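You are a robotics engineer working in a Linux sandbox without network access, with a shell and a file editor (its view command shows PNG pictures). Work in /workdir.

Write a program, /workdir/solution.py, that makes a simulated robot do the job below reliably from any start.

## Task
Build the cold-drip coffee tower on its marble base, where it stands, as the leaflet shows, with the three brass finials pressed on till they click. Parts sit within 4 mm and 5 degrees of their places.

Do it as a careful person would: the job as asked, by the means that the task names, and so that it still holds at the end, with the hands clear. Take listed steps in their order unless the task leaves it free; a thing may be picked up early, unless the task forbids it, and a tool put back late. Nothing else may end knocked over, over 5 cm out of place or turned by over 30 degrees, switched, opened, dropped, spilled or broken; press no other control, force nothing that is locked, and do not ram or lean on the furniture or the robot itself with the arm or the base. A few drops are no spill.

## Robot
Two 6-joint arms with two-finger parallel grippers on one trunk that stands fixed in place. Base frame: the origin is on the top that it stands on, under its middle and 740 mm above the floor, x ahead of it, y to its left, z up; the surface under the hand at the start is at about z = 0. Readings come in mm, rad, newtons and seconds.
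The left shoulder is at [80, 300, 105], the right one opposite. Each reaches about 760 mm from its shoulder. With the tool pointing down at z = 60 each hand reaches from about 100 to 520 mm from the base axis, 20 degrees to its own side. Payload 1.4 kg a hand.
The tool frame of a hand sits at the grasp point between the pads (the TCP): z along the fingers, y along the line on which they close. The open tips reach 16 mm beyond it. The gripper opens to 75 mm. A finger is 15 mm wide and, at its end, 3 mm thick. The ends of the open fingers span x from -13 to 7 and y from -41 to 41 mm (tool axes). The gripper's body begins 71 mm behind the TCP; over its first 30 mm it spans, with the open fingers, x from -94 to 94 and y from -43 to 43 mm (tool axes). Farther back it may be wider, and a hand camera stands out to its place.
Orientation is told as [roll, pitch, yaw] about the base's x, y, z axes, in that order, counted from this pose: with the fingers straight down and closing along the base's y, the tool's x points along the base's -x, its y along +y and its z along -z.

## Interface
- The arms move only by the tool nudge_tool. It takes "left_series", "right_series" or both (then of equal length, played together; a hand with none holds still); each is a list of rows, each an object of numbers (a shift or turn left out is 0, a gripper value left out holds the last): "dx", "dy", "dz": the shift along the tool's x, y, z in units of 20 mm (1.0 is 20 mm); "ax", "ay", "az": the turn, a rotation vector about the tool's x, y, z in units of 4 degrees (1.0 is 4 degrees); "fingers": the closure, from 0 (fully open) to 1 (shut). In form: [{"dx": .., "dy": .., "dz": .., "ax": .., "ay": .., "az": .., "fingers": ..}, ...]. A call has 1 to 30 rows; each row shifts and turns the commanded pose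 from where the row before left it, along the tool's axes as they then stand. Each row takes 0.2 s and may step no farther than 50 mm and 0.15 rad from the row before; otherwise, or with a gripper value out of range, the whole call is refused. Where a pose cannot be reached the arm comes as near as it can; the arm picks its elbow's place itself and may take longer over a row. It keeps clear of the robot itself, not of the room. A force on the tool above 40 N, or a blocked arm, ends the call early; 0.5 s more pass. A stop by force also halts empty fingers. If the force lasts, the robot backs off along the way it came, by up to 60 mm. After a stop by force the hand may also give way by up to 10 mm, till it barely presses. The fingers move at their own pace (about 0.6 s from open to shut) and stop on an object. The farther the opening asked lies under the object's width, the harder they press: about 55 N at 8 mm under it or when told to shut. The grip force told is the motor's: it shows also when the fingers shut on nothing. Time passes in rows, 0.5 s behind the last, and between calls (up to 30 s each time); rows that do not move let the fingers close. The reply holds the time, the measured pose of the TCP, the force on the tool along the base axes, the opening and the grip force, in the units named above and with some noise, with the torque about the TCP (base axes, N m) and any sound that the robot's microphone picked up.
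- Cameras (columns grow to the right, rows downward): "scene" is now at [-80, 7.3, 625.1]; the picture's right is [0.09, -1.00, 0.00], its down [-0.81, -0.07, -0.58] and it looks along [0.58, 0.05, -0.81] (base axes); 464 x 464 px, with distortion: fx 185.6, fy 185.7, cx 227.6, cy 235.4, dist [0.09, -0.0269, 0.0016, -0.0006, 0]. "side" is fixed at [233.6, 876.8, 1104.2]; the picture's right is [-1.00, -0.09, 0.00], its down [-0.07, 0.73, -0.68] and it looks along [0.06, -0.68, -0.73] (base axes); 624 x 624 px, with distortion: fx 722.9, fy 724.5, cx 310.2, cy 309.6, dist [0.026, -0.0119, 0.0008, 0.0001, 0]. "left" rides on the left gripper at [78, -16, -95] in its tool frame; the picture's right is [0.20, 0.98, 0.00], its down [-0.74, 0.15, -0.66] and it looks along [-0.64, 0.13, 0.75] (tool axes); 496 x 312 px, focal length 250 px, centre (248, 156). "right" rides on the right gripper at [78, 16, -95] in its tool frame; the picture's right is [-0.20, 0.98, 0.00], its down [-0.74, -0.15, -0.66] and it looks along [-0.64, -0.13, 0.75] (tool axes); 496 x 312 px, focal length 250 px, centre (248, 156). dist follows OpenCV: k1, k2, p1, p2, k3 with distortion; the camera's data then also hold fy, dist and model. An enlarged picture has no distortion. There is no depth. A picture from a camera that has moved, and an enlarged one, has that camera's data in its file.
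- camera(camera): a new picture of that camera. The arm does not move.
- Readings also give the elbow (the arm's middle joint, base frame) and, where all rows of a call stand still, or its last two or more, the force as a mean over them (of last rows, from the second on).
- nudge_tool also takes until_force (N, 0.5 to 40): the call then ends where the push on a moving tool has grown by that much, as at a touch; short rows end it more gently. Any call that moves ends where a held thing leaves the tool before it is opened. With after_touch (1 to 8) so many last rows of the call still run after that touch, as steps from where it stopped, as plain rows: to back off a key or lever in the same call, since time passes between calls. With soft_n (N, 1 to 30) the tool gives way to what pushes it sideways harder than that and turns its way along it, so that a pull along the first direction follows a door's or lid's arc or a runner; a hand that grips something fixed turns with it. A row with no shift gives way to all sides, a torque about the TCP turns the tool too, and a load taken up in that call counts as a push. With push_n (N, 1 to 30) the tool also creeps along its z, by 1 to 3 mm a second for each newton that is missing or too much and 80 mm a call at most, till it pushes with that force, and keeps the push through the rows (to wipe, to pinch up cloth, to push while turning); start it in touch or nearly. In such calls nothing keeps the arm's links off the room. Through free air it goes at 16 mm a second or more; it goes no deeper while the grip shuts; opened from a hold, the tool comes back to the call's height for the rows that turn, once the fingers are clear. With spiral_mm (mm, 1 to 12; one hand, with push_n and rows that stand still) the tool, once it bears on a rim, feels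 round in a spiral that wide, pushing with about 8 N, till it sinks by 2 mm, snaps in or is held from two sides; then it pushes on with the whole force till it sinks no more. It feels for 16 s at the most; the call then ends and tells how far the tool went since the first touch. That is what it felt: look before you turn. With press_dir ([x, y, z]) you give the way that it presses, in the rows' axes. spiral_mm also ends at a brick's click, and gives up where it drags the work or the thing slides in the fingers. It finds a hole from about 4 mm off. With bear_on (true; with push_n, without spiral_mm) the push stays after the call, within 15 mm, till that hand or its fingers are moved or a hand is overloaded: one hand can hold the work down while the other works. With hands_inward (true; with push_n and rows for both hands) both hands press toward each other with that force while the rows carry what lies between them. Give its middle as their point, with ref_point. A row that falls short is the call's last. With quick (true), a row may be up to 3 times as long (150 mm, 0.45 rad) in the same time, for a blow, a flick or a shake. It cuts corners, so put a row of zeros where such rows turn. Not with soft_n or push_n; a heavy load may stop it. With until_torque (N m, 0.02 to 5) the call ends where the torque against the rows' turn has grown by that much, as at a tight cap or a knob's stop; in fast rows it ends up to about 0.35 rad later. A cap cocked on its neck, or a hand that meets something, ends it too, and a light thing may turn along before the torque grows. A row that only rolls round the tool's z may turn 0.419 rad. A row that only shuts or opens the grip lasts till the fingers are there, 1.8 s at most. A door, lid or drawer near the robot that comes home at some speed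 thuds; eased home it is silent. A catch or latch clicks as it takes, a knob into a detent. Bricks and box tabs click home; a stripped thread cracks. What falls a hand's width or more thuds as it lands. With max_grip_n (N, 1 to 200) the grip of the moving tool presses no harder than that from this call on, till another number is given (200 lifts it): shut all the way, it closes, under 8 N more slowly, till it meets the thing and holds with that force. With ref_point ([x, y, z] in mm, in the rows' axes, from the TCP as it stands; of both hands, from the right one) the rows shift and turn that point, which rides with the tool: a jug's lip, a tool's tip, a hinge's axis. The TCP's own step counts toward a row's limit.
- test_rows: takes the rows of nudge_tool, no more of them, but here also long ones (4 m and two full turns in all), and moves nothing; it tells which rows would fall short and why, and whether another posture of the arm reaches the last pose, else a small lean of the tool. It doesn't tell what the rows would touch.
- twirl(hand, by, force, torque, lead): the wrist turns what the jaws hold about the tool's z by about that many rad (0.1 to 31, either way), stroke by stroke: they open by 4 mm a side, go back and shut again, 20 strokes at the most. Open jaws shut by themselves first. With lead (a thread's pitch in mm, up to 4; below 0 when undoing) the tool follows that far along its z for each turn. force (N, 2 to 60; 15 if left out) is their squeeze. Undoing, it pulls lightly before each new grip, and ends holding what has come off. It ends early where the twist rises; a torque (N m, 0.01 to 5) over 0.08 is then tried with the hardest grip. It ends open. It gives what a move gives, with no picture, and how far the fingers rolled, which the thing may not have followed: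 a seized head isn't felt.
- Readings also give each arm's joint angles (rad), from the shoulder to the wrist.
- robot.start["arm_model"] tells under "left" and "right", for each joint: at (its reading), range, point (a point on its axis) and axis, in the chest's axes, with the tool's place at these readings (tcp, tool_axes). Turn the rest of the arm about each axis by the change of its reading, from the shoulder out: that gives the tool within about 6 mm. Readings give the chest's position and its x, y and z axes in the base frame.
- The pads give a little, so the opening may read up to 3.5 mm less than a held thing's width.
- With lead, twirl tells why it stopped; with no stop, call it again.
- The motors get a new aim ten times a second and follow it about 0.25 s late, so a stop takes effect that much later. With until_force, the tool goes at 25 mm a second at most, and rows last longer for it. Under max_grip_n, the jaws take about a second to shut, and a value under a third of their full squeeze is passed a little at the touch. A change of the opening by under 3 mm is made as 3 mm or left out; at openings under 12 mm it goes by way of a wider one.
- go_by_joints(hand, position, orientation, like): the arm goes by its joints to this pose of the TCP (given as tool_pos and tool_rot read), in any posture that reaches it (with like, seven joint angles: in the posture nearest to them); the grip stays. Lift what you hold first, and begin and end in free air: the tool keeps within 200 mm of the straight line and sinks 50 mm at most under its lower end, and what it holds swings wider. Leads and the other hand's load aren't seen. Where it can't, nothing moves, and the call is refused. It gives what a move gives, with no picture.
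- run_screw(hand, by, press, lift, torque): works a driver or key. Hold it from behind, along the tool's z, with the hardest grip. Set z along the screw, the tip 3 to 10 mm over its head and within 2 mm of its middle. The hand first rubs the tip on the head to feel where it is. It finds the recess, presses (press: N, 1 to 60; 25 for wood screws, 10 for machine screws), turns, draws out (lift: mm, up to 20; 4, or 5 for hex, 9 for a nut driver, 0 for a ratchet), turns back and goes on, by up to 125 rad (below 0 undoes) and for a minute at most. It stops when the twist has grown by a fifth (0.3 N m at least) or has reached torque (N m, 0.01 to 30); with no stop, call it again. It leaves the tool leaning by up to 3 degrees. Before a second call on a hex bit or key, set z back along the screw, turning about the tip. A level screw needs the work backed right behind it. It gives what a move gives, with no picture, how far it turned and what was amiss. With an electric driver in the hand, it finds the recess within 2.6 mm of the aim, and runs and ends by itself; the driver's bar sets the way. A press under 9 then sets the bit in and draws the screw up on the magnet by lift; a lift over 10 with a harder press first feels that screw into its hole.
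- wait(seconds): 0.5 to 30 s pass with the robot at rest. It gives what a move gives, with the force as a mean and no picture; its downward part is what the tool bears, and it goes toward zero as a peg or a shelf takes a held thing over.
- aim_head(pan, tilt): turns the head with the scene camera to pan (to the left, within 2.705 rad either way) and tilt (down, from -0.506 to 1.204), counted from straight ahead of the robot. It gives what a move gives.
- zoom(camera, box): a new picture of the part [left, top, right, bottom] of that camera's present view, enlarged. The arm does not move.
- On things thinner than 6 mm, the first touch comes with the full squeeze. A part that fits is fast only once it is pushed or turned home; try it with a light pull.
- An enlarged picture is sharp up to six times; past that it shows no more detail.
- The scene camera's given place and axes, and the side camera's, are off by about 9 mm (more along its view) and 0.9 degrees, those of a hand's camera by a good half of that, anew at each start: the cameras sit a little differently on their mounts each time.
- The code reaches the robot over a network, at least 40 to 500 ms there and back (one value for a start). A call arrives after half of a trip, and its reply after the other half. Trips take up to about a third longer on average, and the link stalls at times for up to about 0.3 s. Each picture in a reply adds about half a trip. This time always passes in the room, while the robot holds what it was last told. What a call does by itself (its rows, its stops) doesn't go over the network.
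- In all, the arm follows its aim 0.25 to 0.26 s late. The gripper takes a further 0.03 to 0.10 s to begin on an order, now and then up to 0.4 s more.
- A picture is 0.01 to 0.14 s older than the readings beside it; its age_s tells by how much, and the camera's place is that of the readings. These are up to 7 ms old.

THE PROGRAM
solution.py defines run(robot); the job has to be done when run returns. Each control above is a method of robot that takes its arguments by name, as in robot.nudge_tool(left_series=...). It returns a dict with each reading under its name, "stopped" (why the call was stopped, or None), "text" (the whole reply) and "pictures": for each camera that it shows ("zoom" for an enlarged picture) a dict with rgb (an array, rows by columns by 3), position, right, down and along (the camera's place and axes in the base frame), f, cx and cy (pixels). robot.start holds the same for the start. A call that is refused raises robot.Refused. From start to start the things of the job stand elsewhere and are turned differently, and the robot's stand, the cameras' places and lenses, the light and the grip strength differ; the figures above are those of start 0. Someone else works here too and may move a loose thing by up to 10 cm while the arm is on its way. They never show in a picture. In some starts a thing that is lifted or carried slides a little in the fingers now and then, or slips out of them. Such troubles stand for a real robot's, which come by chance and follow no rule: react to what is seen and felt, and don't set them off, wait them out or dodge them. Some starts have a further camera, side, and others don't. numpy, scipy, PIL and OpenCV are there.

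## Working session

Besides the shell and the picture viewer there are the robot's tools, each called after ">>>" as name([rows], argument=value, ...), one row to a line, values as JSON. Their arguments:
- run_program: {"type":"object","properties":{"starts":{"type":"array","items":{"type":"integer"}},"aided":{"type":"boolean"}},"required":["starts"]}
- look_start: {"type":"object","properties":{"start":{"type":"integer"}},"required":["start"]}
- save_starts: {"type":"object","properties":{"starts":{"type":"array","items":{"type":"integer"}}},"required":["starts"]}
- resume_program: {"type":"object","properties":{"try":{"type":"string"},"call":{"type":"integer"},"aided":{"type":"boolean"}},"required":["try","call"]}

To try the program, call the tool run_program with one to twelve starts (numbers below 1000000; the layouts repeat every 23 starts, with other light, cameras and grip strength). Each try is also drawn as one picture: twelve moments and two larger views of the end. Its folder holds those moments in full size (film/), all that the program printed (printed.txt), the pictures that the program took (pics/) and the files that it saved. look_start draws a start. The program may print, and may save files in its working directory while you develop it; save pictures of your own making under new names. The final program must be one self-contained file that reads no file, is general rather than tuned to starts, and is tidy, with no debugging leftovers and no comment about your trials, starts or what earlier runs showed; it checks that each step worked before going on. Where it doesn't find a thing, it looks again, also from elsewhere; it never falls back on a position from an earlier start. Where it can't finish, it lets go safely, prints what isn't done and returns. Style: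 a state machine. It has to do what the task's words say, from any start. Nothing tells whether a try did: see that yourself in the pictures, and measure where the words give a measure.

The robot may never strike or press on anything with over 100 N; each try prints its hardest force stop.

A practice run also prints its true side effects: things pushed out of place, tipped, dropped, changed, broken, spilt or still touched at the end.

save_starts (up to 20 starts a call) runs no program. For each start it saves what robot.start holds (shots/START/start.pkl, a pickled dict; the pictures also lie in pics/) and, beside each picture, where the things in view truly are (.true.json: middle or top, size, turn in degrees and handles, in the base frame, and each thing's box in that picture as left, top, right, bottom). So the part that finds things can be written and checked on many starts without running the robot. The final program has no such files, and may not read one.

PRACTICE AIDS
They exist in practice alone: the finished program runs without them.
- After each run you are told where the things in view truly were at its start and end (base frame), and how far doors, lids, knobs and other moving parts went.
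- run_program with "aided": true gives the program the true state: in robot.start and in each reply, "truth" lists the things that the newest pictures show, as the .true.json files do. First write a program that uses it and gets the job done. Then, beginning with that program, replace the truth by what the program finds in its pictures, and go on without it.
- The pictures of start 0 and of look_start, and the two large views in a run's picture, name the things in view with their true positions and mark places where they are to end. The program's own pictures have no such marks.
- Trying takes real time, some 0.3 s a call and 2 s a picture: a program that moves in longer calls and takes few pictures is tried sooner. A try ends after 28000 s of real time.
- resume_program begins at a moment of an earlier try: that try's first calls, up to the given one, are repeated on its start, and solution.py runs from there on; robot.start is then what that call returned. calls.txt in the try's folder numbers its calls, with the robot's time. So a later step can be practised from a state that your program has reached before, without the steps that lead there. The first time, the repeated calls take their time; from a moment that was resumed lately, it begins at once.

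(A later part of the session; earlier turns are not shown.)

```bash
cd /workdir && cat src/c_arm.py src/d_view.py
```

```text
# -------------------------------------------------------------------------------------------------------- arms

SHOULDER_OUT, SHOULDER_UP, UPPER_ARM, FOREARM, FOREARM_BEND, WRIST_LINK = 20, 105, 264, 252.24, 0.2402, 74
TOOL_OFFSET = np.array([44, 0, 166.3])
JOINT_LOW = np.array([-1.9, -1.536, 0.3, -1.536, -1.536, -2.059])
JOINT_HIGH = np.array([1.9, 2.059, 3.054, 1.536, 1.536, 2.059])
JOINT_STIFFNESS = np.array([80, 80, 80, 10, 10, 10]) * 1000
SAG_RANGE = np.array([(-6, -6, -4, -2.5, -2.5, -2), (6, 6, 16, 2.5, 2.5, 2)]) * np.repeat([1, DEG], 3)
FULL_OPENING = 75
ARM_FOOT = np.array([(-37, -101, -50), (37, 101, 64)], float)
UPPER_ARM_RADIUS = 38

FINGER_SPHERES = np.array([
    (5, 14, 2), (-5, 14, 2), (4.5, 8, 2.5), (-9, 8, 2.5), (4, 1, 3), (-5, 1, 3), (-14, 1, 3), (3, -8, 4), (-10, -8, 4),
    (-22, -8, 4), (2, -18, 6), (-14, -18, 6), (-29, -18, 6), (0, -31, 9), (-20, -31, 9), (-38, -31, 9), (-2, -46, 13),
    (-28, -46, 13), (-52, -46, 11), (-4, -61, 15), (-35, -61, 15), (-64, -61, 13), (-88, -63, 12)], float)
PALM_SPHERES = np.array([(x, y, -81, 14) for x in (-89, -68, -47, -26, -5) for y in (-32, -11, 11, 32)]
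                        + [(-44, 0, z, 35) for z in (-112, -140, -170)], float)
FINGER_EDGE = np.array([(6.9, 27.2, -58), (7, 7.7, -10.5), (7, 2.95, 16), (7, 0.1, 16), (-6.1, 0.1, 16),
                        (-48.9, 2, -34.1)])
FINGER_PLANES = np.array([(1, 0, 0, 7.7), (0, 0, 1, 17), (0, 0, -1, 71), (-0.751, 0, 0.66, 17.5),
                          (-0.34, 0, 0.94, 22), (0, -1, -0.04, -0.2), (0, 1, 0.33, 9.5)])
PALM_PLANES = np.array([(1, 0, 0, 9), (-1, 0, 0, 104), (0, 1, 0, 47), (0, -1, 0, 47), (0, 0, 1, -52), (0, 0, -1, 92)])


def chain(q):
    """Shoulder, elbow, wrist, the wrist link's frame and the tool's pose, seen from the arm's foot."""
    swivel = turn(2, q[..., 0])

    def link(length, pitch):
        return length * (np.sin(pitch)[..., None] * swivel[..., 0] + np.cos(pitch)[..., None] * UP)

    pitch = q[..., 1:4].sum(-1)
    shoulder = SHOULDER_OUT * swivel[..., 0] + SHOULDER_UP * UP
    elbow = shoulder + link(UPPER_ARM, q[..., 1])
    wrist = elbow + link(FOREARM, q[..., 1] + q[..., 2] - FOREARM_BEND)
    knuckle = pose(wrist + link(WRIST_LINK, pitch), swivel @ turn(1, pitch))
    tool = knuckle @ pose(R=turn(0, q[..., 4]) @ turn(2, q[..., 5])) @ pose(TOOL_OFFSET)
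    return shoulder, elbow, wrist, knuckle, tool


def unchain(T):
    """The joint angles for tool poses seen from the arm's foot; beyond reach the elbow is out of its range."""
    x, y, z = np.moveaxis(T[..., :3, 3] - T[..., :3, :3] @ TOOL_OFFSET, -1, 0)
    swivel = np.arctan2(y, x)
    R = turn(2, -swivel) @ T[..., :3, :3]
    pitch = (np.arctan2(R[..., 0, 2], R[..., 2, 2]) + math.pi / 2) % (2 * math.pi) - math.pi / 2
    out = np.hypot(x, y) - SHOULDER_OUT - WRIST_LINK * np.sin(pitch)
    up = z - SHOULDER_UP - WRIST_LINK * np.cos(pitch)
    fold = np.arccos(np.clip((out ** 2 + up ** 2 - UPPER_ARM ** 2 - FOREARM ** 2) / (2 * UPPER_ARM * FOREARM), -1, 1))
    lean = np.arctan2(out, up) - np.arctan2(FOREARM * np.sin(fold), UPPER_ARM + FOREARM * np.cos(fold))
    return np.stack([swivel, lean, fold + FOREARM_BEND, pitch - lean - fold - FOREARM_BEND,
                     -np.arcsin(np.clip(R[..., 1, 2], -1, 1)), np.arctan2(R[..., 1, 0], R[..., 1, 1])], -1)


def slack(q):
    """How far joint angles keep from the nearest limit; an arm near full stretch counts as near a limit."""
    room = np.minimum(q - JOINT_LOW, JOINT_HIGH - q)
    return np.minimum(room.min(-1), 0.4 * (q[..., 2] - 0.45))


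def weight_torques(q):
    """The torque (N m) of the arm's own weight about the shoulder, the elbow and the wrist's first two joints."""
    shoulder, elbow, wrist, knuckle, tool = chain(q)
    masses = [(1.2, (shoulder + elbow) / 2), (0.9, (elbow + wrist) / 2), (0.45, along(knuckle, -15)),
              (0.9, knuckle[..., :3, 3] + 54 * tool[..., :3, 2])]
    joints = [(shoulder, 1), (elbow, 1), (wrist, 1), (knuckle[..., :3, 3], 0)]
    return np.stack([sum(np.sum(np.cross(centre - pivot, -9.81e-3 * mass * UP) * knuckle[..., :3, axis], -1)
                         for mass, centre in masses[i:]) for i, (pivot, axis) in enumerate(joints)], -1)


def inside_hull(planes, eye, points):
    """Whether the lines from the eye to the points cut the convex solid with normal . x <= offset for all planes."""
    room = planes[:, 3] - planes[:, :3] @ eye
    rate = (points - eye) @ planes[:, :3].T
    with np.errstate(divide='ignore', invalid='ignore'):
        t = room / rate
    return np.where(rate < 0, t, 0).max(1, initial=0) < np.where(rate >= 0, t, 1).min(1, initial=1)


class Arm:
    """One arm: its readings, and the errors that turn them into its true pose.

    The errors are the twist of its mount, the offsets of its joints, their give under the arm's weight and
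    the play at the wrist, which changes with every move.
    """
    MOUNT, OFFSETS, GIVE, PLAY = slice(0, 6), slice(6, 12), slice(12, 16), slice(16, 22)
    USUAL_ERRORS = np.r_[0, 0, 0, 0, -0.8 * DEG, 0, np.zeros(6), np.array([0.05, 0.1, 0.2, 1]) * DEG, np.zeros(6)]
    ERROR_SIZES = np.r_[10, 4, 3, np.array([0.4, 0.5, 0.3, 0.5, 0.5, 0.5, 3, 3, 3, 0.05, 0.1, 0.25, 0.7]) * DEG,
                        0.6, 0.6, 0.6, np.full(3, 0.18 * DEG)]

    def __init__(self, side):
        self.side = side
        self.sign = sign = 1 if side == 'left' else -1
        self.foot = pose((60, 300 * sign, 0))
        self.errors = self.USUAL_ERRORS.copy()
        axes = [(0.203 * sign, 0.9792, 0), (-0.7386, 0.1532 * sign, -0.6565), (-0.6428, 0.1332 * sign, 0.7543)]
        self.camera_mount = pose((78, -16 * sign, -95), Rotation.from_matrix(np.transpose(axes)).as_matrix())
        stick = np.linspace((-10, 0, -121, 11), (62, -13 * sign, -110, 11), 5)
        self.bulk = np.vstack([PALM_SPHERES, stick, (81, -16 * sign, -105, 21)])
        self.q = self.command = None
        self.opening, self.sag = FULL_OPENING, np.zeros(6)
        self.slots = self.camera = self.fingers = self.held = self.colour_cast = None

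    def read(self, reply):
        turned = Rotation.from_euler('xyz', reply[f'{self.side}_tool_rot']).as_matrix()
        self.q = unchain(inverse(self.foot) @ pose(reply[f'{self.side}_tool_pos'], turned @ DOWNWARD))
        self.opening = reply[f'{self.side}_finger_gap']
        self.force = np.array(reply.get(f'{self.side}_mean force', reply[f'{self.side}_ft_force']), float)  #dbg

    def nominal(self, q):
        return self.foot @ chain(q)[-1]

    def displaced(self, q, x):
        """The joint angles, within their ranges, that twist the tool by x from its pose at q."""
        T = twist(self.nominal(np.clip(q, JOINT_LOW, JOINT_HIGH)), x)
        return np.clip(unchain(inverse(self.foot) @ T), JOINT_LOW + 0.004, JOINT_HIGH - 0.004)

    def learn_sag(self, q, share):
        """Adds to the sag, a twist of the tool, a share of how far the arm has stayed off these joint angles."""
        self.sag = np.clip(self.sag + share * between(self.nominal(self.q), self.nominal(q)), *SAG_RANGE)

    def bends(self, q, errors):
        give = errors[..., self.GIVE] * weight_torques(q)
        return errors[..., self.OFFSETS] + np.pad(give, [(0, 0)] * (give.ndim - 1) + [(1, 1)])

    def frames(self, q, errors=None):
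        """The arm's true mount and, seen from it, its chain at these readings."""
        errors = self.errors if errors is None else errors
        return twist(self.foot, errors[..., self.MOUNT]), chain(q + self.bends(q, errors))

    def tool(self, q=None, errors=None):
        """The true pose of the tool at these readings."""
        errors = self.errors if errors is None else errors
        mount, links = self.frames(self.q if q is None else q, errors)
        return twist(mount @ links[-1] @ pose(-TOOL_OFFSET), errors[..., self.PLAY]) @ pose(TOOL_OFFSET)

    def joints(self, T):
        """The readings at which the tool truly has these poses."""
        T = twist(T @ pose(-TOOL_OFFSET), -self.errors[self.PLAY]) @ pose(TOOL_OFFSET)
        true = unchain(inverse(twist(self.foot, self.errors[self.MOUNT])) @ T)
        return true - self.bends(true - self.errors[self.OFFSETS], self.errors)

    def lead_per_newton(self, q):
        """How far the command has to run ahead of the soft joints for the tool to push straight down with 1 N."""
        heights = self.nominal(q[..., None, :] + 1e-4 * np.eye(7, 6))[..., 2, 3]
        return (heights[..., 6:] - heights[..., :6]) / 1e-4 / JOINT_STIFFNESS

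    def sensitivity(self):
        """The twist of the tool for each of the errors: 6 x 22."""
        nudges = np.diag(self.ERROR_SIZES * 1e-3)
        return between(self.tool(), self.tool(errors=self.errors + nudges)).T / (self.ERROR_SIZES * 1e-3)

    def hand_spheres(self, opening):
        """Spheres (x, y, z, radius) in the tool's frame that fill the hand and its camera."""
        x, z, radius = FINGER_SPHERES.T
        y = opening / 2 + 0.03 * (16 - z) + radius
        return np.vstack([np.c_[x, y, z, radius], np.c_[x, -y, z, radius], self.bulk])

    def link_spheres(self, q):
        """Centres and radii of spheres that fill the wrist, the forearm and the upper arm."""
        mount, (shoulder, elbow, wrist, knuckle, _) = self.frames(q)
        s = np.linspace(0, 1, 6)[:, None]
        links = [a[..., None, :] * (1 - s) + b[..., None, :] * s for a, b in ((wrist, elbow), (elbow, shoulder))]
        motors = apply(knuckle, np.array([(-62, 0, -14), (0, 0, -35)], float))
        return apply(mount, np.concatenate([motors] + links, -2)), np.r_[50, 42, np.full(6, 46), np.full(6, 40)]

    def own_gaps(self, q, spheres):
        """How far spheres on the hand keep off the foot and the upper arm, truly and as the robot reckons it."""
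        shoulder, elbow, _, _, tool = chain(np.stack([q, q + self.bends(q, self.errors)]))
        points, shoulder, run = apply(tool, spheres[:, :3]), shoulder[..., None, :], (elbow - shoulder)[..., None, :]
        nearest = shoulder + run * np.clip(np.sum((points - shoulder) * run, -1, keepdims=True) / UPPER_ARM ** 2, 0, 1)
        gaps = np.minimum(norm(points - nearest) - UPPER_ARM_RADIUS, box_distances(points, ARM_FOOT))
        return gaps.min(0) - spheres[:, 3]

    def hides(self, eye, points, own):
        """Which points the arm hides from the eye; own tells that the eye is the arm's own camera."""
        tool = self.tool()
        local_eye, local = apply(inverse(tool), eye[None])[0], apply(inverse(tool), points)
        hidden = inside_hull(PALM_PLANES, local_eye, local)
        for mirror in ([1, 1, 1], [1, -1, 1]):
            shift = [0, self.opening / 2, 0]
            hidden |= inside_hull(FINGER_PLANES, local_eye * mirror - shift, local * mirror - shift)
        if not own:
            centres, radii = self.link_spheres(self.q)
            centres, radii = np.vstack([centres, apply(tool, self.bulk[:, :3])]) - eye, np.r_[radii, self.bulk[:, 3]]
            rays = points - eye
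            nearest = np.clip(rays @ centres.T / np.sum(rays * rays, 1)[:, None], 0, 1)
            hidden |= (norm(nearest[..., None] * rays[:, None] - centres) < radii).any(1)
        return hidden


def finger_kind(opening):
    edge = FINGER_EDGE + [0, opening / 2, 0]
    return Kind('fingers', [Wire(edge), Wire(edge * [1, -1, 1])])


# ---------------------------------------------------------------------------------------------------- pictures

OPPONENT_COLOURS = np.array([[0.33, 0.34, 0.33], [0.7, 0, -0.7], [-0.5, 1, -0.5]], np.float32)
FINE_SHIFTS = np.transpose(grid(*[np.linspace(-1.5, 1.5, 3)] * 3))
FINE_SPINS = np.arange(-60, 60, 2) * DEG


class View:
    """One picture of a hand camera, with the readings that go with it."""

    def __init__(self, arm, other, readings, picture):
        self.arm, self.readings, self.picture, self.pose = arm, readings, picture, arm.camera.pose
        self.own_arm, self.other_arm = copy(arm), copy(other)
        self.image = cv2.GaussianBlur(picture['rgb'].astype(np.float32), (0, 0), 0.7) @ OPPONENT_COLOURS.T
        self.size = np.array(self.image.shape[1::-1])
        self.focal, self.centre = picture['f'], np.array([picture['cx'], picture['cy']]) - 0.5
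        self.grain = max(0.6, float(np.median(norm(self.image[:, 2:] - self.image[:, :-2]))) / 2)
        self.maps = {}

    @property
    def eye(self):
        return self.pose[:3, 3]

    def project(self, points):
        """Pixels and depths of points."""
        local = (points - self.eye) @ self.pose[:3, :3]
        return self.centre + self.focal * local[..., :2] / np.maximum(local[..., 2:], 1), local[..., 2]

    def rays(self, pixels):
        return np.c_[(pixels - self.centre) / self.focal, np.ones(len(pixels))] @ self.pose[:3, :3].T

    def frames(self, points, border=3):
        pixels, depth = self.project(points)
        return (depth > 15) & (pixels > border).all(-1) & (pixels < self.size - 1 - border).all(-1)

    def flow(self, points):
        """Pixels moved for each mm that the points move: n x 2 x 3."""
        axes, (pixels, depth) = self.pose[:3, :3].T, self.project(points)
        return (self.focal * axes[:2] - (pixels - self.centre)[:, :, None] * axes[2]) / depth[:, None, None]

    def peaks(self, pixels, normals, reach):
        """The offsets and strengths of the edges that cross the lines along the normals."""
        steps = np.arange(-reach - 2, reach + 3)
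        lines = pixels[:, None] + steps[:, None] * normals[:, None]
        aside = (normals[:, ::-1] * [1, -1])[:, None]
        colours = np.mean([cv2.remap(self.image, (lines + k * aside).astype(np.float32), None, cv2.INTER_LINEAR,
                                     borderMode=cv2.BORDER_REPLICATE) for k in (-2, -0.7, 0.7, 2)], 0)
        slope = norm(colours[:, 2:] - colours[:, :-2]) / 2
        before, here, after = slope[:, :-2], slope[:, 1:-1], slope[:, 2:]
        top = (here > before) & (here >= after)
        offsets = steps[2:-2] + np.where(top, (before - after) / np.minimum(2 * (before - 2 * here + after), -1e-6), 0)
        return offsets, top * here ** 4 / (here ** 4 + (1.8 * self.grain) ** 4) * np.minimum(here / 20, 1) ** 0.4

    def edge_maps(self, blur):
        """For eight directions, how much more edge there is at each pixel than round about it, in per cent."""
        if not self.maps:
            dx, dy = (cv2.Sobel(self.image, cv2.CV_32F, k, 1 - k, scale=1 / 8) for k in (1, 0))
            slopes = [norm(math.cos(a) * dx + math.sin(a) * dy) for a in np.arange(8) * math.pi / 8]
            edges = np.array([np.maximum(slopes[k] - 1.5 * slopes[k - 4], 0) ** 2 for k in range(8)])
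            self.maps[0] = np.uint8(100 * edges / (edges + (1.8 * self.grain) ** 2))
        if blur not in self.maps:
            maps = [cv2.GaussianBlur(np.float32(edge), (0, 0), blur) for edge in self.maps[0]]
            maps = [edge - cv2.blur(edge, (8 * blur + 7,) * 2) for edge in maps]
            self.maps[blur] = np.pad(np.int8(np.rint(maps)), ((0, 0), (1, 1), (1, 1)))
        return self.maps[blur]

    def lookup(self, maps, layers, pixels):
        """Values of maps that have an empty border, which stands for all that is outside the picture."""
        x, y = np.moveaxis(np.clip(pixels + 1.5, 0, self.size + 1).astype(np.int32), -1, 0)
        return maps[layers, y, x].astype(np.float32)


def power_of_two(blur):
    return int(2 ** np.clip(round(math.log2(blur)), 0, 3))


def direction_layers(normals):
    return np.rint(np.arctan2(normals[..., 1], normals[..., 0]) * 8 / math.pi).astype(int) % 8


class Outline:
    """The edge points that a thing of this kind and pose shows in a view, and how they move with its twist."""

    def __init__(self, view, kind, T, hidden, pitch=5):
        local_eye = apply(inverse(T), view.eye[None])[0]
        rows = kind.edges(local_eye, pitch / view.focal)
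        rows = rows[view.frames(apply(T, rows[:, :3]))]
        rows = rows[~kind.hides(local_eye, rows[:, :3])]
        rows = rows[~hidden(apply(T, rows[:, :3]))]
        self.view, self.points = view, apply(T, rows[:, :3])
        self.pixels, depth = view.project(self.points)
        self.scale = view.focal / depth
        flow = view.flow(self.points)
        tangents = unit(np.einsum('nij,nj->ni', flow, rows[:, 3:] @ T[:3, :3].T))
        self.normals = tangents[:, ::-1] * [-1, 1]
        self.drift = flow @ motion(self.points, T[:3, 3])
        self.jacobian = np.einsum('ni,nij->nj', self.normals, self.drift)

    def __len__(self):
        return len(self.points)

    def doubt(self, covariance):
        """How many pixels the edges may be off."""
        return math.sqrt(np.mean(np.sum(self.jacobian @ covariance * self.jacobian, 1)))

    def search(self, covariance):
        """The twist, among those that the covariance allows, that lays the outline best on the picture's edges."""
        root, doubt = np.linalg.cholesky(covariance), self.doubt(covariance)
        some = slice(0, None, 1 + len(self) // 300)
        layers, count = direction_layers(self.normals[some]), int(np.clip(200 * doubt, 1500, 5000))
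        best, width = np.zeros((1, 6)), 1.4
        while width * doubt > 1.5:
            blur = power_of_two(width * doubt / 6)
            tries = best[CHANCE.integers(len(best), size=count)] + width * CHANCE.standard_normal((count, 6))
            tries[:len(best)] = best
            pixels = self.pixels[some] + np.tensordot(tries @ root.T, self.drift[some], (1, 2))
            score = self.view.lookup(self.view.edge_maps(blur), layers, pixels).mean(1)
            best = tries[np.argsort(np.sum(tries ** 2, 1) * 0.004 * score.max() - score)[:count // 75]]
            width *= 0.45
        return root @ best[0]

    def equations(self, peaks, step, looseness):
        """Information matrix and vector for the twist, and the edges' support, when the outline moves by step."""
        offsets, strengths = peaks
        noise = np.hypot(0.8, 0.15 * self.scale)
        misses = (offsets - (self.jacobian @ step)[:, None]) / (looseness * noise)[:, None]
        near = strengths * np.exp(-0.5 * misses ** 2)
        total = near.sum(1)
        found, belief = np.sum(near * offsets, 1) / np.maximum(total, 1e-9), total / (total + 0.12)
        weighted = self.jacobian.T * (belief / noise ** 2 * min(1, 60 / len(self)))
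        return weighted @ self.jacobian, weighted @ found, belief.mean()

    def peaks(self, looseness):
        reach = int(3 * looseness * math.hypot(0.8, 0.15 * self.scale.max())) + 1
        return self.view.peaks(self.pixels, self.normals, reach)


def edge_match(sights, kind, T, shifts, blur):
    """How well a thing's edges lie on those of the views, blurred by so many mm, for each of the shifts."""
    total, count = np.zeros(len(shifts)), 30
    for view, hidden in sights:
        outline = Outline(view, kind, T, hidden, 6)
        maps = view.edge_maps(power_of_two(blur * view.focal / norm(view.eye - T[:3, 3])))
        pixels = outline.pixels + np.tensordot(shifts, outline.drift[..., :3], (1, 2))
        total += view.lookup(maps, direction_layers(outline.normals), pixels).sum(1)
        count += len(outline)
    return total / count


@dataclass
class Fit:
    """The twist that lays a thing on its edges in pictures, as information about that twist."""
    step: np.ndarray
    information: np.ndarray
    evidence: np.ndarray
    support: float
    count: int


def fit_edges(sights, kind, T, covariance, step):
    """Fits a thing's pose to its edges. sights pairs each view with a test for hidden points; None if too few show."""
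    prior = np.linalg.inv(covariance)
    for looseness in (2.5, 1.6, 1, 1):
        outlines = [Outline(view, kind, twist(T, step), hidden) for view, hidden in sights]
        outlines = [outline for outline in outlines if len(outline) > 11]
        if not outlines:
            return None
        peaks, extra = [outline.peaks(looseness) for outline in outlines], np.zeros(6)
        counts = [len(outline) for outline in outlines]
        for _ in range(3):
            matrices, vectors, supports = zip(*(o.equations(p, extra, looseness) for o, p in zip(outlines, peaks)))
            information, evidence = sum(matrices), sum(vectors)
            extra = np.linalg.solve(information + prior, evidence - prior @ step)
        evidence = evidence + information @ step
        step = step + extra
    return Fit(step, information, evidence, np.average(supports, weights=counts), sum(counts))
```

```bash
cd /workdir && cat src/e_world.py src/g_paths.py
```

```text
# ------------------------------------------------------------------------------------------------- world model

class Body:
    """A thing with a pose: in the base frame, or in the tool's frame while an arm holds it.

    sure tells that it has been seen closely enough to know which way it lies.
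    """

    def __init__(self, kind, local, slots):
        self.kind, self.local, self.slots, self.holder = kind, local, slots, None
        self.sure = True

    @property
    def pose(self):
        return self.holder.tool() @ self.local if self.holder else self.local

    @property
    def middle(self):
        return along(self.pose, self.kind.height / 2)


class World:
    """A Kalman filter over the errors of both arms and the poses of all things."""
    MODEL_ERROR = spread(0.15, 0.1 * DEG)
    SCENE_ERROR = spread(1, 0.3 * DEG)
    LEAST_SUPPORT = 0.6

    def __init__(self, reply):
        self.arms, self.things, self.bodies = [Arm('left'), Arm('right')], [], []
        self.covariance = np.zeros((0, 0))
        self.base = self.mat = None
        self.readings, self.uncharted = reply, []
        for arm in self.arms:
            arm.read(reply)
            arm.slots = self.new_slots(np.diag(arm.ERROR_SIZES ** 2))
            arm.camera = self.new_body(None, arm.camera_mount, spread(7, 0.45 * DEG), holder=arm)
            arm.fingers = self.new_body(None, pose(), spread(0.01, 1e-5), holder=arm)

    def new_slots(self, covariance):
        self.covariance = block_diag(self.covariance, covariance)
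        return np.arange(len(self.covariance) - len(covariance), len(self.covariance))

    def new_body(self, kind, T, covariance, **ties):
        body = Body(kind, T, self.new_slots(covariance))
        self.bodies.append(body)
        self.put(body, T, covariance, **ties)
        return body

    def add(self, kind, T, covariance, anchor=None):
        self.things.append(self.new_body(kind, T, covariance, anchor=anchor))
        return self.things[-1]

    def put(self, body, T, covariance, holder=None, anchor=None):
        """Gives a body a new pose, known that well in its holder's frame, from its anchor or else on its own."""
        tie = np.zeros((6, len(self.covariance)))
        if anchor:
            tie = transfer(anchor.pose[:3, 3], T[:3, 3]) @ self.sensitivity(anchor)
        body.local, body.holder = T, holder
        shared = tie @ self.covariance
        self.covariance[body.slots], self.covariance[:, body.slots] = shared, shared.T
        self.covariance[np.ix_(body.slots, body.slots)] = shared @ tie.T + covariance

    def lose(self, thing):
        """Gives up a thing that is not where it was; it may be anywhere in a box round that place."""
        self.things.remove(thing)
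        top = MAT_TOP + max(thing.kind.height, thing.kind.radius)
        self.uncharted.append(thing.middle * [1, 1, 0] + np.array([(-130, -130, -top), (130, 130, top)]))

    def loosen(self, body, covariance):
        """Doubts a body's pose by a covariance in the base frame's axes."""
        axes = self.sensitivity(body)[:, body.slots]
        self.covariance[np.ix_(body.slots, body.slots)] += axes.T @ covariance @ axes

    def strain(self, arm):
        """Allows for a touch, which bends the arm and may shift what it holds."""
        play = arm.slots[arm.PLAY]
        self.covariance[play, play] += (2 * arm.ERROR_SIZES[arm.PLAY]) ** 2
        if arm.held:
            self.loosen(arm.held, spread(0.5, 0.7 * DEG))

    def other(self, arm):
        return self.arms[arm is self.arms[0]]

    def read(self, reply):
        """Takes in new readings; as far as an arm has moved, its play is no longer known."""
        self.readings = reply
        for arm in self.arms:
            before = arm.q
            arm.read(reply)
            kept = math.exp(-max(norm(arm.q - before) - 0.004, 0) / 0.15)
            play = arm.slots[arm.PLAY]
            arm.errors[arm.PLAY] *= kept
            self.covariance[play] *= kept
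            self.covariance[:, play] *= kept
            self.covariance[play, play] += (1 - kept ** 2) * arm.ERROR_SIZES[arm.PLAY] ** 2

    def sensitivity(self, body):
        """The twist of a body in the base frame for each of the filter's unknowns."""
        matrix = np.zeros((6, len(self.covariance)))
        matrix[:, body.slots] = np.eye(6)
        if body.holder:
            tool = body.holder.tool()
            matrix[:, body.slots] = block_diag(tool[:3, :3], tool[:3, :3])
            matrix[:, body.holder.slots] = transfer(tool[:3, 3], body.pose[:3, 3]) @ body.holder.sensitivity()
        return matrix

    def relative(self, body, observer):
        """The same for the twist of a body as another body sees it."""
        return self.sensitivity(body) - transfer(observer.pose[:3, 3], body.pose[:3, 3]) @ self.sensitivity(observer)

    def doubt(self, body, observer):
        """How far the foot of a body may be off sideways, as another body sees it."""
        matrix = self.relative(body, observer)[:2]
        return math.sqrt(np.linalg.eigvalsh(matrix @ self.covariance @ matrix.T).max())

    def correct(self, matrix, fit, error):
        """The filter's update for a fit of matrix @ unknowns, which has this error beyond its noise."""
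        damping = np.linalg.inv(np.eye(6) + fit.information @ error)
        information, shared = damping @ fit.information, self.covariance @ matrix.T
        gain = shared @ np.linalg.inv(np.eye(6) + information @ matrix @ shared)
        change = gain @ damping @ fit.evidence
        self.covariance -= gain @ information @ shared.T
        self.covariance = (self.covariance + self.covariance.T) / 2
        for arm in self.arms:
            arm.errors += change[arm.slots]
        for body in self.bodies:
            body.local = twist(body.local, change[body.slots])

    def hidden_test(self, view, spared=()):
        """A function that tells which points the arms and the things, but for the spared ones, hide in this view."""
        hiders = [Placed(thing.kind, thing.pose) for thing in self.things if thing not in spared]

        def hidden(points):
            result = view.other_arm.hides(view.eye, points, own=False)
            if view.arm.fingers not in spared:
                result |= view.own_arm.hides(view.eye, points, own=True)
            for hider in hiders:
                result |= hider.hides(view.eye, points)
            return result
        return hidden

    def fit(self, view, kind, T, spared, covariance, least=12):
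        """Searches a view for a shape near a pose and fits it there; None where less than least edge points show."""
        hidden = self.hidden_test(view, spared)
        outline = Outline(view, kind, T, hidden)
        if len(outline) < least:
            return None
        return fit_edges([(view, hidden)], kind, T, covariance, outline.search(covariance))

    def measure(self, view, body, leeway=None):
        """Corrects the filter by a body's edges. Returns their support, or None where too little of it shows.

        If the body isn't as it should be, it is sought as far off as the covariance leeway allows, also end for end.
        """
        view.pose = view.arm.camera.pose
        matrix = self.relative(body, view.arm.camera)
        covariance = matrix @ self.covariance @ matrix.T + self.MODEL_ERROR
        fit = self.fit(view, body.kind, body.pose, [body], covariance)
        if fit and leeway is not None:
            for T in [body.pose] + ([] if body.holder else body.kind.reversals(body.pose)):
                wide = self.fit(view, body.kind, T, [body], covariance + leeway)
                if wide and wide.support > max(fit.support + 0.1, self.LEAST_SUPPORT):
                    dbg('   WIDE', body.kind.name, round(fit.support, 2), round(wide.support, 2), wide.step[:3].round(1), (wide.step[3:] / DEG).round(1), 'REVERSED' * int(T[:3, 2] @ body.pose[:3, 2] < 0))  #dbg
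                    body.local, fit = body.local @ inverse(body.pose) @ T, wide
                    self.loosen(body, leeway)
        if fit and fit.support >= self.LEAST_SUPPORT:
            self.correct(self.relative(body, view.arm.camera), fit, self.MODEL_ERROR)
            view.pose = view.arm.camera.pose
            if body.kind is SHELF and leeway is not None and not body.holder:
                self.respin(view, body)
        return fit and fit.support

    def respin(self, view, shelf):
        """Turns a shelf if its small holes, which count for little in its outline, clearly show elsewhere."""
        sights, spins = [(view, self.hidden_test(view))], pose(R=turn(2, FINE_SPINS))
        matches = np.array([edge_match(sights, SHELF_HOLES, T, np.zeros((1, 3)), 1)[0] for T in shelf.pose @ spins])
        best = np.argmax(matches)
        if abs(FINE_SPINS[best]) > 3 * DEG and matches[best] > max(7, 2.5 * np.roll(matches, -best)[4:-3].max()):
            dbg('   RESPIN', FINE_SPINS[best] / DEG, matches[best])  #dbg
            shelf.local = shelf.local @ spins[best]
            self.loosen(shelf, spread(0.5, 3 * DEG))
            self.measure(view, shelf)

    def measure_fingers(self, view):
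        """Tells the camera's place on the hand from the outline of the fingers, and whether that has worked."""
        view.arm.fingers.kind = finger_kind(view.arm.opening)
        matrix = self.relative(view.arm.fingers, view.arm.camera)
        covariance = matrix @ self.covariance @ matrix.T + self.MODEL_ERROR
        for _ in range(12):
            fit = self.fit(view, view.arm.fingers.kind, view.arm.tool(), [view.arm.fingers], covariance)
            if fit and fit.support > 0.75:
                self.correct(matrix, fit, self.MODEL_ERROR)
                return True
        return False

    def lock(self, view):
        """Corrects the arm by the whole scene; where that is farther off than expected, its errors are doubted anew."""
        arm, origin = view.arm, self.base.pose
        view.pose = arm.camera.pose
        still = [thing for thing in self.things if not thing.holder]
        scene = Kind('scene', [Placed(thing.kind, inverse(origin) @ thing.pose) for thing in still])
        matrix, anew = self.relative(self.base, arm.camera), np.diag(np.square(0.4 * arm.ERROR_SIZES))
        covariance = matrix @ self.covariance @ matrix.T + self.SCENE_ERROR
        fit = self.fit(view, scene, origin, still, covariance, 60)
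        if fit and fit.support < self.LEAST_SUPPORT:
            tie = matrix[:, arm.slots]
            wide = self.fit(view, scene, origin, still, covariance + tie @ anew @ tie.T, 150)
            if wide and wide.support > max(fit.support + 0.12, 0.55):
                self.covariance[np.ix_(arm.slots, arm.slots)] += anew
                fit = wide
                dbg('   RELOCK', wide.support, wide.step)  #dbg
        if fit and fit.support > 0.52:
            self.correct(matrix, fit, self.SCENE_ERROR)
        view.pose = arm.camera.pose
        view.locked = fit and round(fit.support, 2)  #dbg

    def observe(self, view, things, leeway=None):
        """Measures things in one view, those that fill most of it first. Returns the support for each that shows.

        leeway tells for some of them how far they may have been displaced.
        """
        self.lock(view)
        sizes = {thing: len(Outline(view, thing.kind, thing.pose, self.hidden_test(view, [thing]), 10))
                 for thing in things}
        order = sorted((thing for thing in things if sizes[thing] > 5), key=sizes.get, reverse=True)
        supports = {thing: self.measure(view, thing, (leeway or {}).get(thing)) for thing in order}
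        return {thing: support for thing, support in supports.items() if support is not None}

    def revisit(self, views):
        """Yields earlier views with the arms as they then stood."""
        now = self.readings
        for view in views:
            self.read(view.readings)
            yield view
            view.maps.clear()
        self.read(now)


# --------------------------------------------------------------------------------------------- keeping clear

FAR = 60
WAY_MARGINS = (18, 18, 18, 18, 18, 16, 14, 12, 10, 9)
SELF_MARGIN = 4
DEAD_ZONE = 98
JOINT_LEVERS = np.array([500, 450, 400, 250, 220, 130])
LIFTING = np.array([0, -2.2, 0.6, 0, 0, 0]) / 1000
# Boxes (least and greatest x, y, z) as seen from the mat: table, mat, wall, leaflet and the two bins.
ROOM = np.array([[(-2000, -2000, -500), (2000, 2000, -MAT_TOP)],
                 [(-146, -372, -50), (124, 372, 0)],
                 [(275, -2000, -50), (2000, 2000, 2000)],
                 [(35, -900, -50), (300, -388, 330)],
                 [(-600, -1000, -50), (50, -595, 140)],
                 [(-600, 680, -50), (50, 1100, 140)]], float)
# Boxes in the base frame: where parts may stand until they are found, and the room until the mat is.
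PARTS_ANYWHERE = np.array([(200, -2000, -500), (2000, 2000, 155)], float)
ROOM_ANYWHERE = np.array([[(610, -2000, 0), (2000, 2000, 2000)], [(420, -2000, 0), (2000, -300, 330)]], float)
CAMERA_POLE = np.array([[0, 60, 0, 700, -10, 0]], float)
REST = unchain(pose((250, 0, 270), turn(1, -33 * DEG) @ DOWNWARD))


def travel(a, b):
    """Roughly how far the hand moves between two sets of joint angles."""
    return norm((a - b) * JOINT_LEVERS)


def tube_rows(T, tubes):
    """Rows of centre, axis, middle radius, half wall, half height and rounding."""
    inner, outer, bottom, top, x, y = tubes.T
    middle = np.where(inner > 0, (inner + outer) / 2, 0)
    return np.c_[apply(T, np.c_[x, y, (bottom + top) / 2]), np.tile(T[:3, 2], (len(x), 1)),
                 middle, outer - middle, (top - bottom) / 2, 0 * x]


def tube_distances(points, rows):
    offsets = [points[:, k, None] - rows[:, k] for k in range(3)]
    height = sum(offset * rows[:, 3 + k] for k, offset in enumerate(offsets))
    radius = np.sqrt(np.maximum(sum(offset * offset for offset in offsets) - height * height, 0))
    a, b = np.abs(radius - rows[:, 6]) - rows[:, 7], np.abs(height) - rows[:, 8]
    return np.hypot(np.maximum(a, 0), np.maximum(b, 0)) + np.minimum(np.maximum(a, b), 0) - rows[:, 9]


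class Obstacles:
    """All that one arm has to keep clear of.

    moved gives things other poses than their own, or None to leave them out; parked has the other arm at its rest;
    wary counts in the places where things that have not been found may be.
    """

    def __init__(self, world, arm, moved=None, parked=False, wary=True):
        self.arm = arm
        poses = {thing: thing.pose for thing in world.things if thing.holder is not arm} | (moved or {})
        rows = [tube_rows(T, thing.kind.tubes) for thing, T in poses.items() if T is not None]
        other = world.other(arm)
        q, hand = REST if parked else other.q, other.hand_spheres(other.opening)[::2]
        centres, radii = other.link_spheres(q)
        centres, radii = np.vstack([centres, apply(other.tool(q), hand[:, :3])]), np.r_[radii, hand[:, 3] + 10]
        rows += [tube_rows(pose(), CAMERA_POLE), np.c_[centres, np.zeros((len(radii), 6)), radii]]
        self.rows = np.vstack(rows).astype(np.float32)
        self.rooms = [(inverse(world.mat.pose), ROOM) if world.mat else (pose(), ROOM_ANYWHERE)]
        self.rooms += [(inverse(other.frames(q)[0]), ARM_FOOT[None])]
        self.rooms += [(pose(), box[None]) for box in world.uncharted if wary]

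    def distance(self, points):
        """From points (... x n x 3) to the nearest obstacle; exact up to FAR."""
        shape, points = points.shape[:-1], points.reshape(-1, 3)
        result = np.full(len(points), 2.0 * FAR, np.float32)
        for site, boxes in self.rooms:
            local = apply(site, points).astype(np.float32)
            for box in boxes.astype(np.float32):
                if (np.maximum(box[0] - local.max(0), local.min(0) - box[1]) < 2 * FAR).all():
                    result = np.minimum(result, box_distances(local, box))
        for start in range(0, len(points), 1000):
            some = points[start:start + 1000].astype(np.float32)
            near = tube_distances(some.mean(0)[None], self.rows)[0] < norm(some - some.mean(0)).max() + FAR
            nearest = tube_distances(some, self.rows[near]).min(1, initial=2 * FAR)
            result[start:start + 1000] = np.minimum(result[start:start + 1000], nearest)
        return result.reshape(shape)

    def clearance(self, q, opening, load=None):
        """The gap that the arm keeps at each row of joint angles; load holds spheres in the tool's frame."""
        return np.min(self.gaps(q, opening, load), 0)

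    def gaps(self, q, opening, load=None):
        """The same for the fingers and for all the rest; the wrist also has to keep off the arm's axis."""
        spheres = self.arm.hand_spheres(opening)
        spheres = spheres if load is None else np.vstack([spheres, load])
        points = apply(self.arm.tool(q), spheres[:, :3])
        centres, radii = self.arm.link_spheres(q)
        gaps = self.distance(np.concatenate([points, centres], 1)) - np.r_[spheres[:, 3], radii]
        gaps[:, :len(spheres)] = np.minimum(gaps[:, :len(spheres)], self.arm.own_gaps(q, spheres) - SELF_MARGIN)
        fingers, rest = np.split(gaps, [2 * len(FINGER_SPHERES)], 1)
        off_axis = norm(chain(q)[3][:, :2, 3]) - DEAD_ZONE
        return fingers.min(1, initial=FAR), np.c_[rest, off_axis].min(1, initial=FAR)


def line(a, b):
    """Joint angles from a to b, some 8 mm apart."""
    return np.linspace(a, b, 2 + int(travel(a, b) / 8))


def shortest_way(nodes, is_free):
    """The legs of the shortest way from the first of these postures to the second over the others, or None."""
    costs, tested = travel(nodes[:, None], nodes) + 40, set()
    while (before := dijkstra(costs, indices=1, return_predecessors=True)[1])[0] >= 0:
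        way = [0]
        while way[-1] != 1:
            way.append(before[way[-1]])
        legs = {(i, j): line(nodes[i], nodes[j]) for i, j in zip(way, way[1:])}
        for (i, j), leg in legs.items():
            if (i, j) not in tested and not is_free(leg).all():
                costs[i, j] = costs[j, i] = 0
                break
            tested.add((i, j))
        else:
            return list(legs.values())
    return None


def route(clearance, start, goal):
    """Joint angles of a free way from start to goal, or None.

    The way keeps a margin off all things, less near an end that has less room. It leads over random postures
    between the ends and the drawn-in arm; for as long as none is free, others are drawn and the margin shrinks.
    """
    nodes = ends = np.array([start, goal])
    room, hubs = clearance(ends), np.vstack([ends, np.c_[ends[:, 0], [REST[1:]] * 2]])
    for margin in WAY_MARGINS:
        def is_free(q):
            near_ends = room - 0.15 * np.abs(room) - 0.5 + 0.12 * travel(q[:, None], ends)
            return clearance(q) >= np.minimum(near_ends.min(1), margin)

        if legs := shortest_way(nodes, is_free):
            return np.vstack([leg[1:] for leg in legs])
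        a, b = CHANCE.choice(ends, 120), CHANCE.choice(hubs, 120)
        scatter = CHANCE.choice([25, 60, 120], (120, 1)) * (CHANCE.standard_normal((120, 6)) / JOINT_LEVERS + LIFTING)
        drawn = np.clip(a + CHANCE.random((120, 1)) ** 2 * (b - a) + scatter, JOINT_LOW + 0.06, JOINT_HIGH - 0.06)
        nodes = np.vstack([hubs, drawn[(slack(drawn) > 0.03) & is_free(drawn)][:20]])
    return None


def viewpoint(world, arm, target, size, distance, elevation, unlike=(), moved=None):
    """Joint angles from which the arm's camera sees a ball of this size well, or None.

    The view is to be near the given distance and elevation and from another side than the points in unlike.
    The ball shows clear of the fingers, and off to one side only where that is much better.
    """
    far, high, around, roll, aside = grid(distance * np.array([0.75, 1, 1.3, 1.7]), np.arange(5, 80, 10) * DEG,
                                          np.arange(0, 360, 15) * DEG, np.arange(-90, 91, 30) * DEG, [0, -0.4, 0.4])
    R = turn(2, around) @ turn(1, high + math.pi / 2) @ turn(2, roll + math.pi / 2)
    eyes = target - far[:, None] * R[..., 2]
    q = arm.joints(pose(eyes, R @ turn(1, aside) @ turn(0, -0.3 - 0.25 * np.abs(aside))) @ inverse(arm.camera.local))
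    costs = (1.5 * np.abs(np.log(far / distance)) + 1.2 * np.abs(high - elevation) + 2.5 * np.abs(aside)
             + travel(q, arm.q) / 1500)
    for point in unlike:
        costs += 2 * np.maximum(0.9 - angle_between(eyes - target, point - target), 0)
    able = np.flatnonzero(slack(q) >= 0.06)
    able = able[np.argsort(costs[able])]
    obstacles, screens = Obstacles(world, arm), Obstacles(world, arm, moved, wary=False)
    least, best = np.inf, None
    for first in range(0, len(able), 150):
        some = able[first:first + 150]
        if costs[some[0]] > least:
            break
        room = obstacles.clearance(q[some], FULL_OPENING)
        aims = target + 0.35 * size * R[some, None, :, 0] * np.linspace(-1, 1, 5)[:, None]
        rays = unit(eyes[some, None] - aims)[:, :, None] * np.arange(0.6 * size + 8, 240, 11)[:, None]
        blocked = screens.distance(aims[:, :, None] + rays).min(2) < 1
        totals = np.where(room > 22, costs[some] + np.maximum(40 - room, 0) / 30 + 2.5 * blocked.mean(1), np.inf)
        if totals.min() < least:
            least, best = totals.min(), q[some[np.argmin(totals)]]
    return best
```

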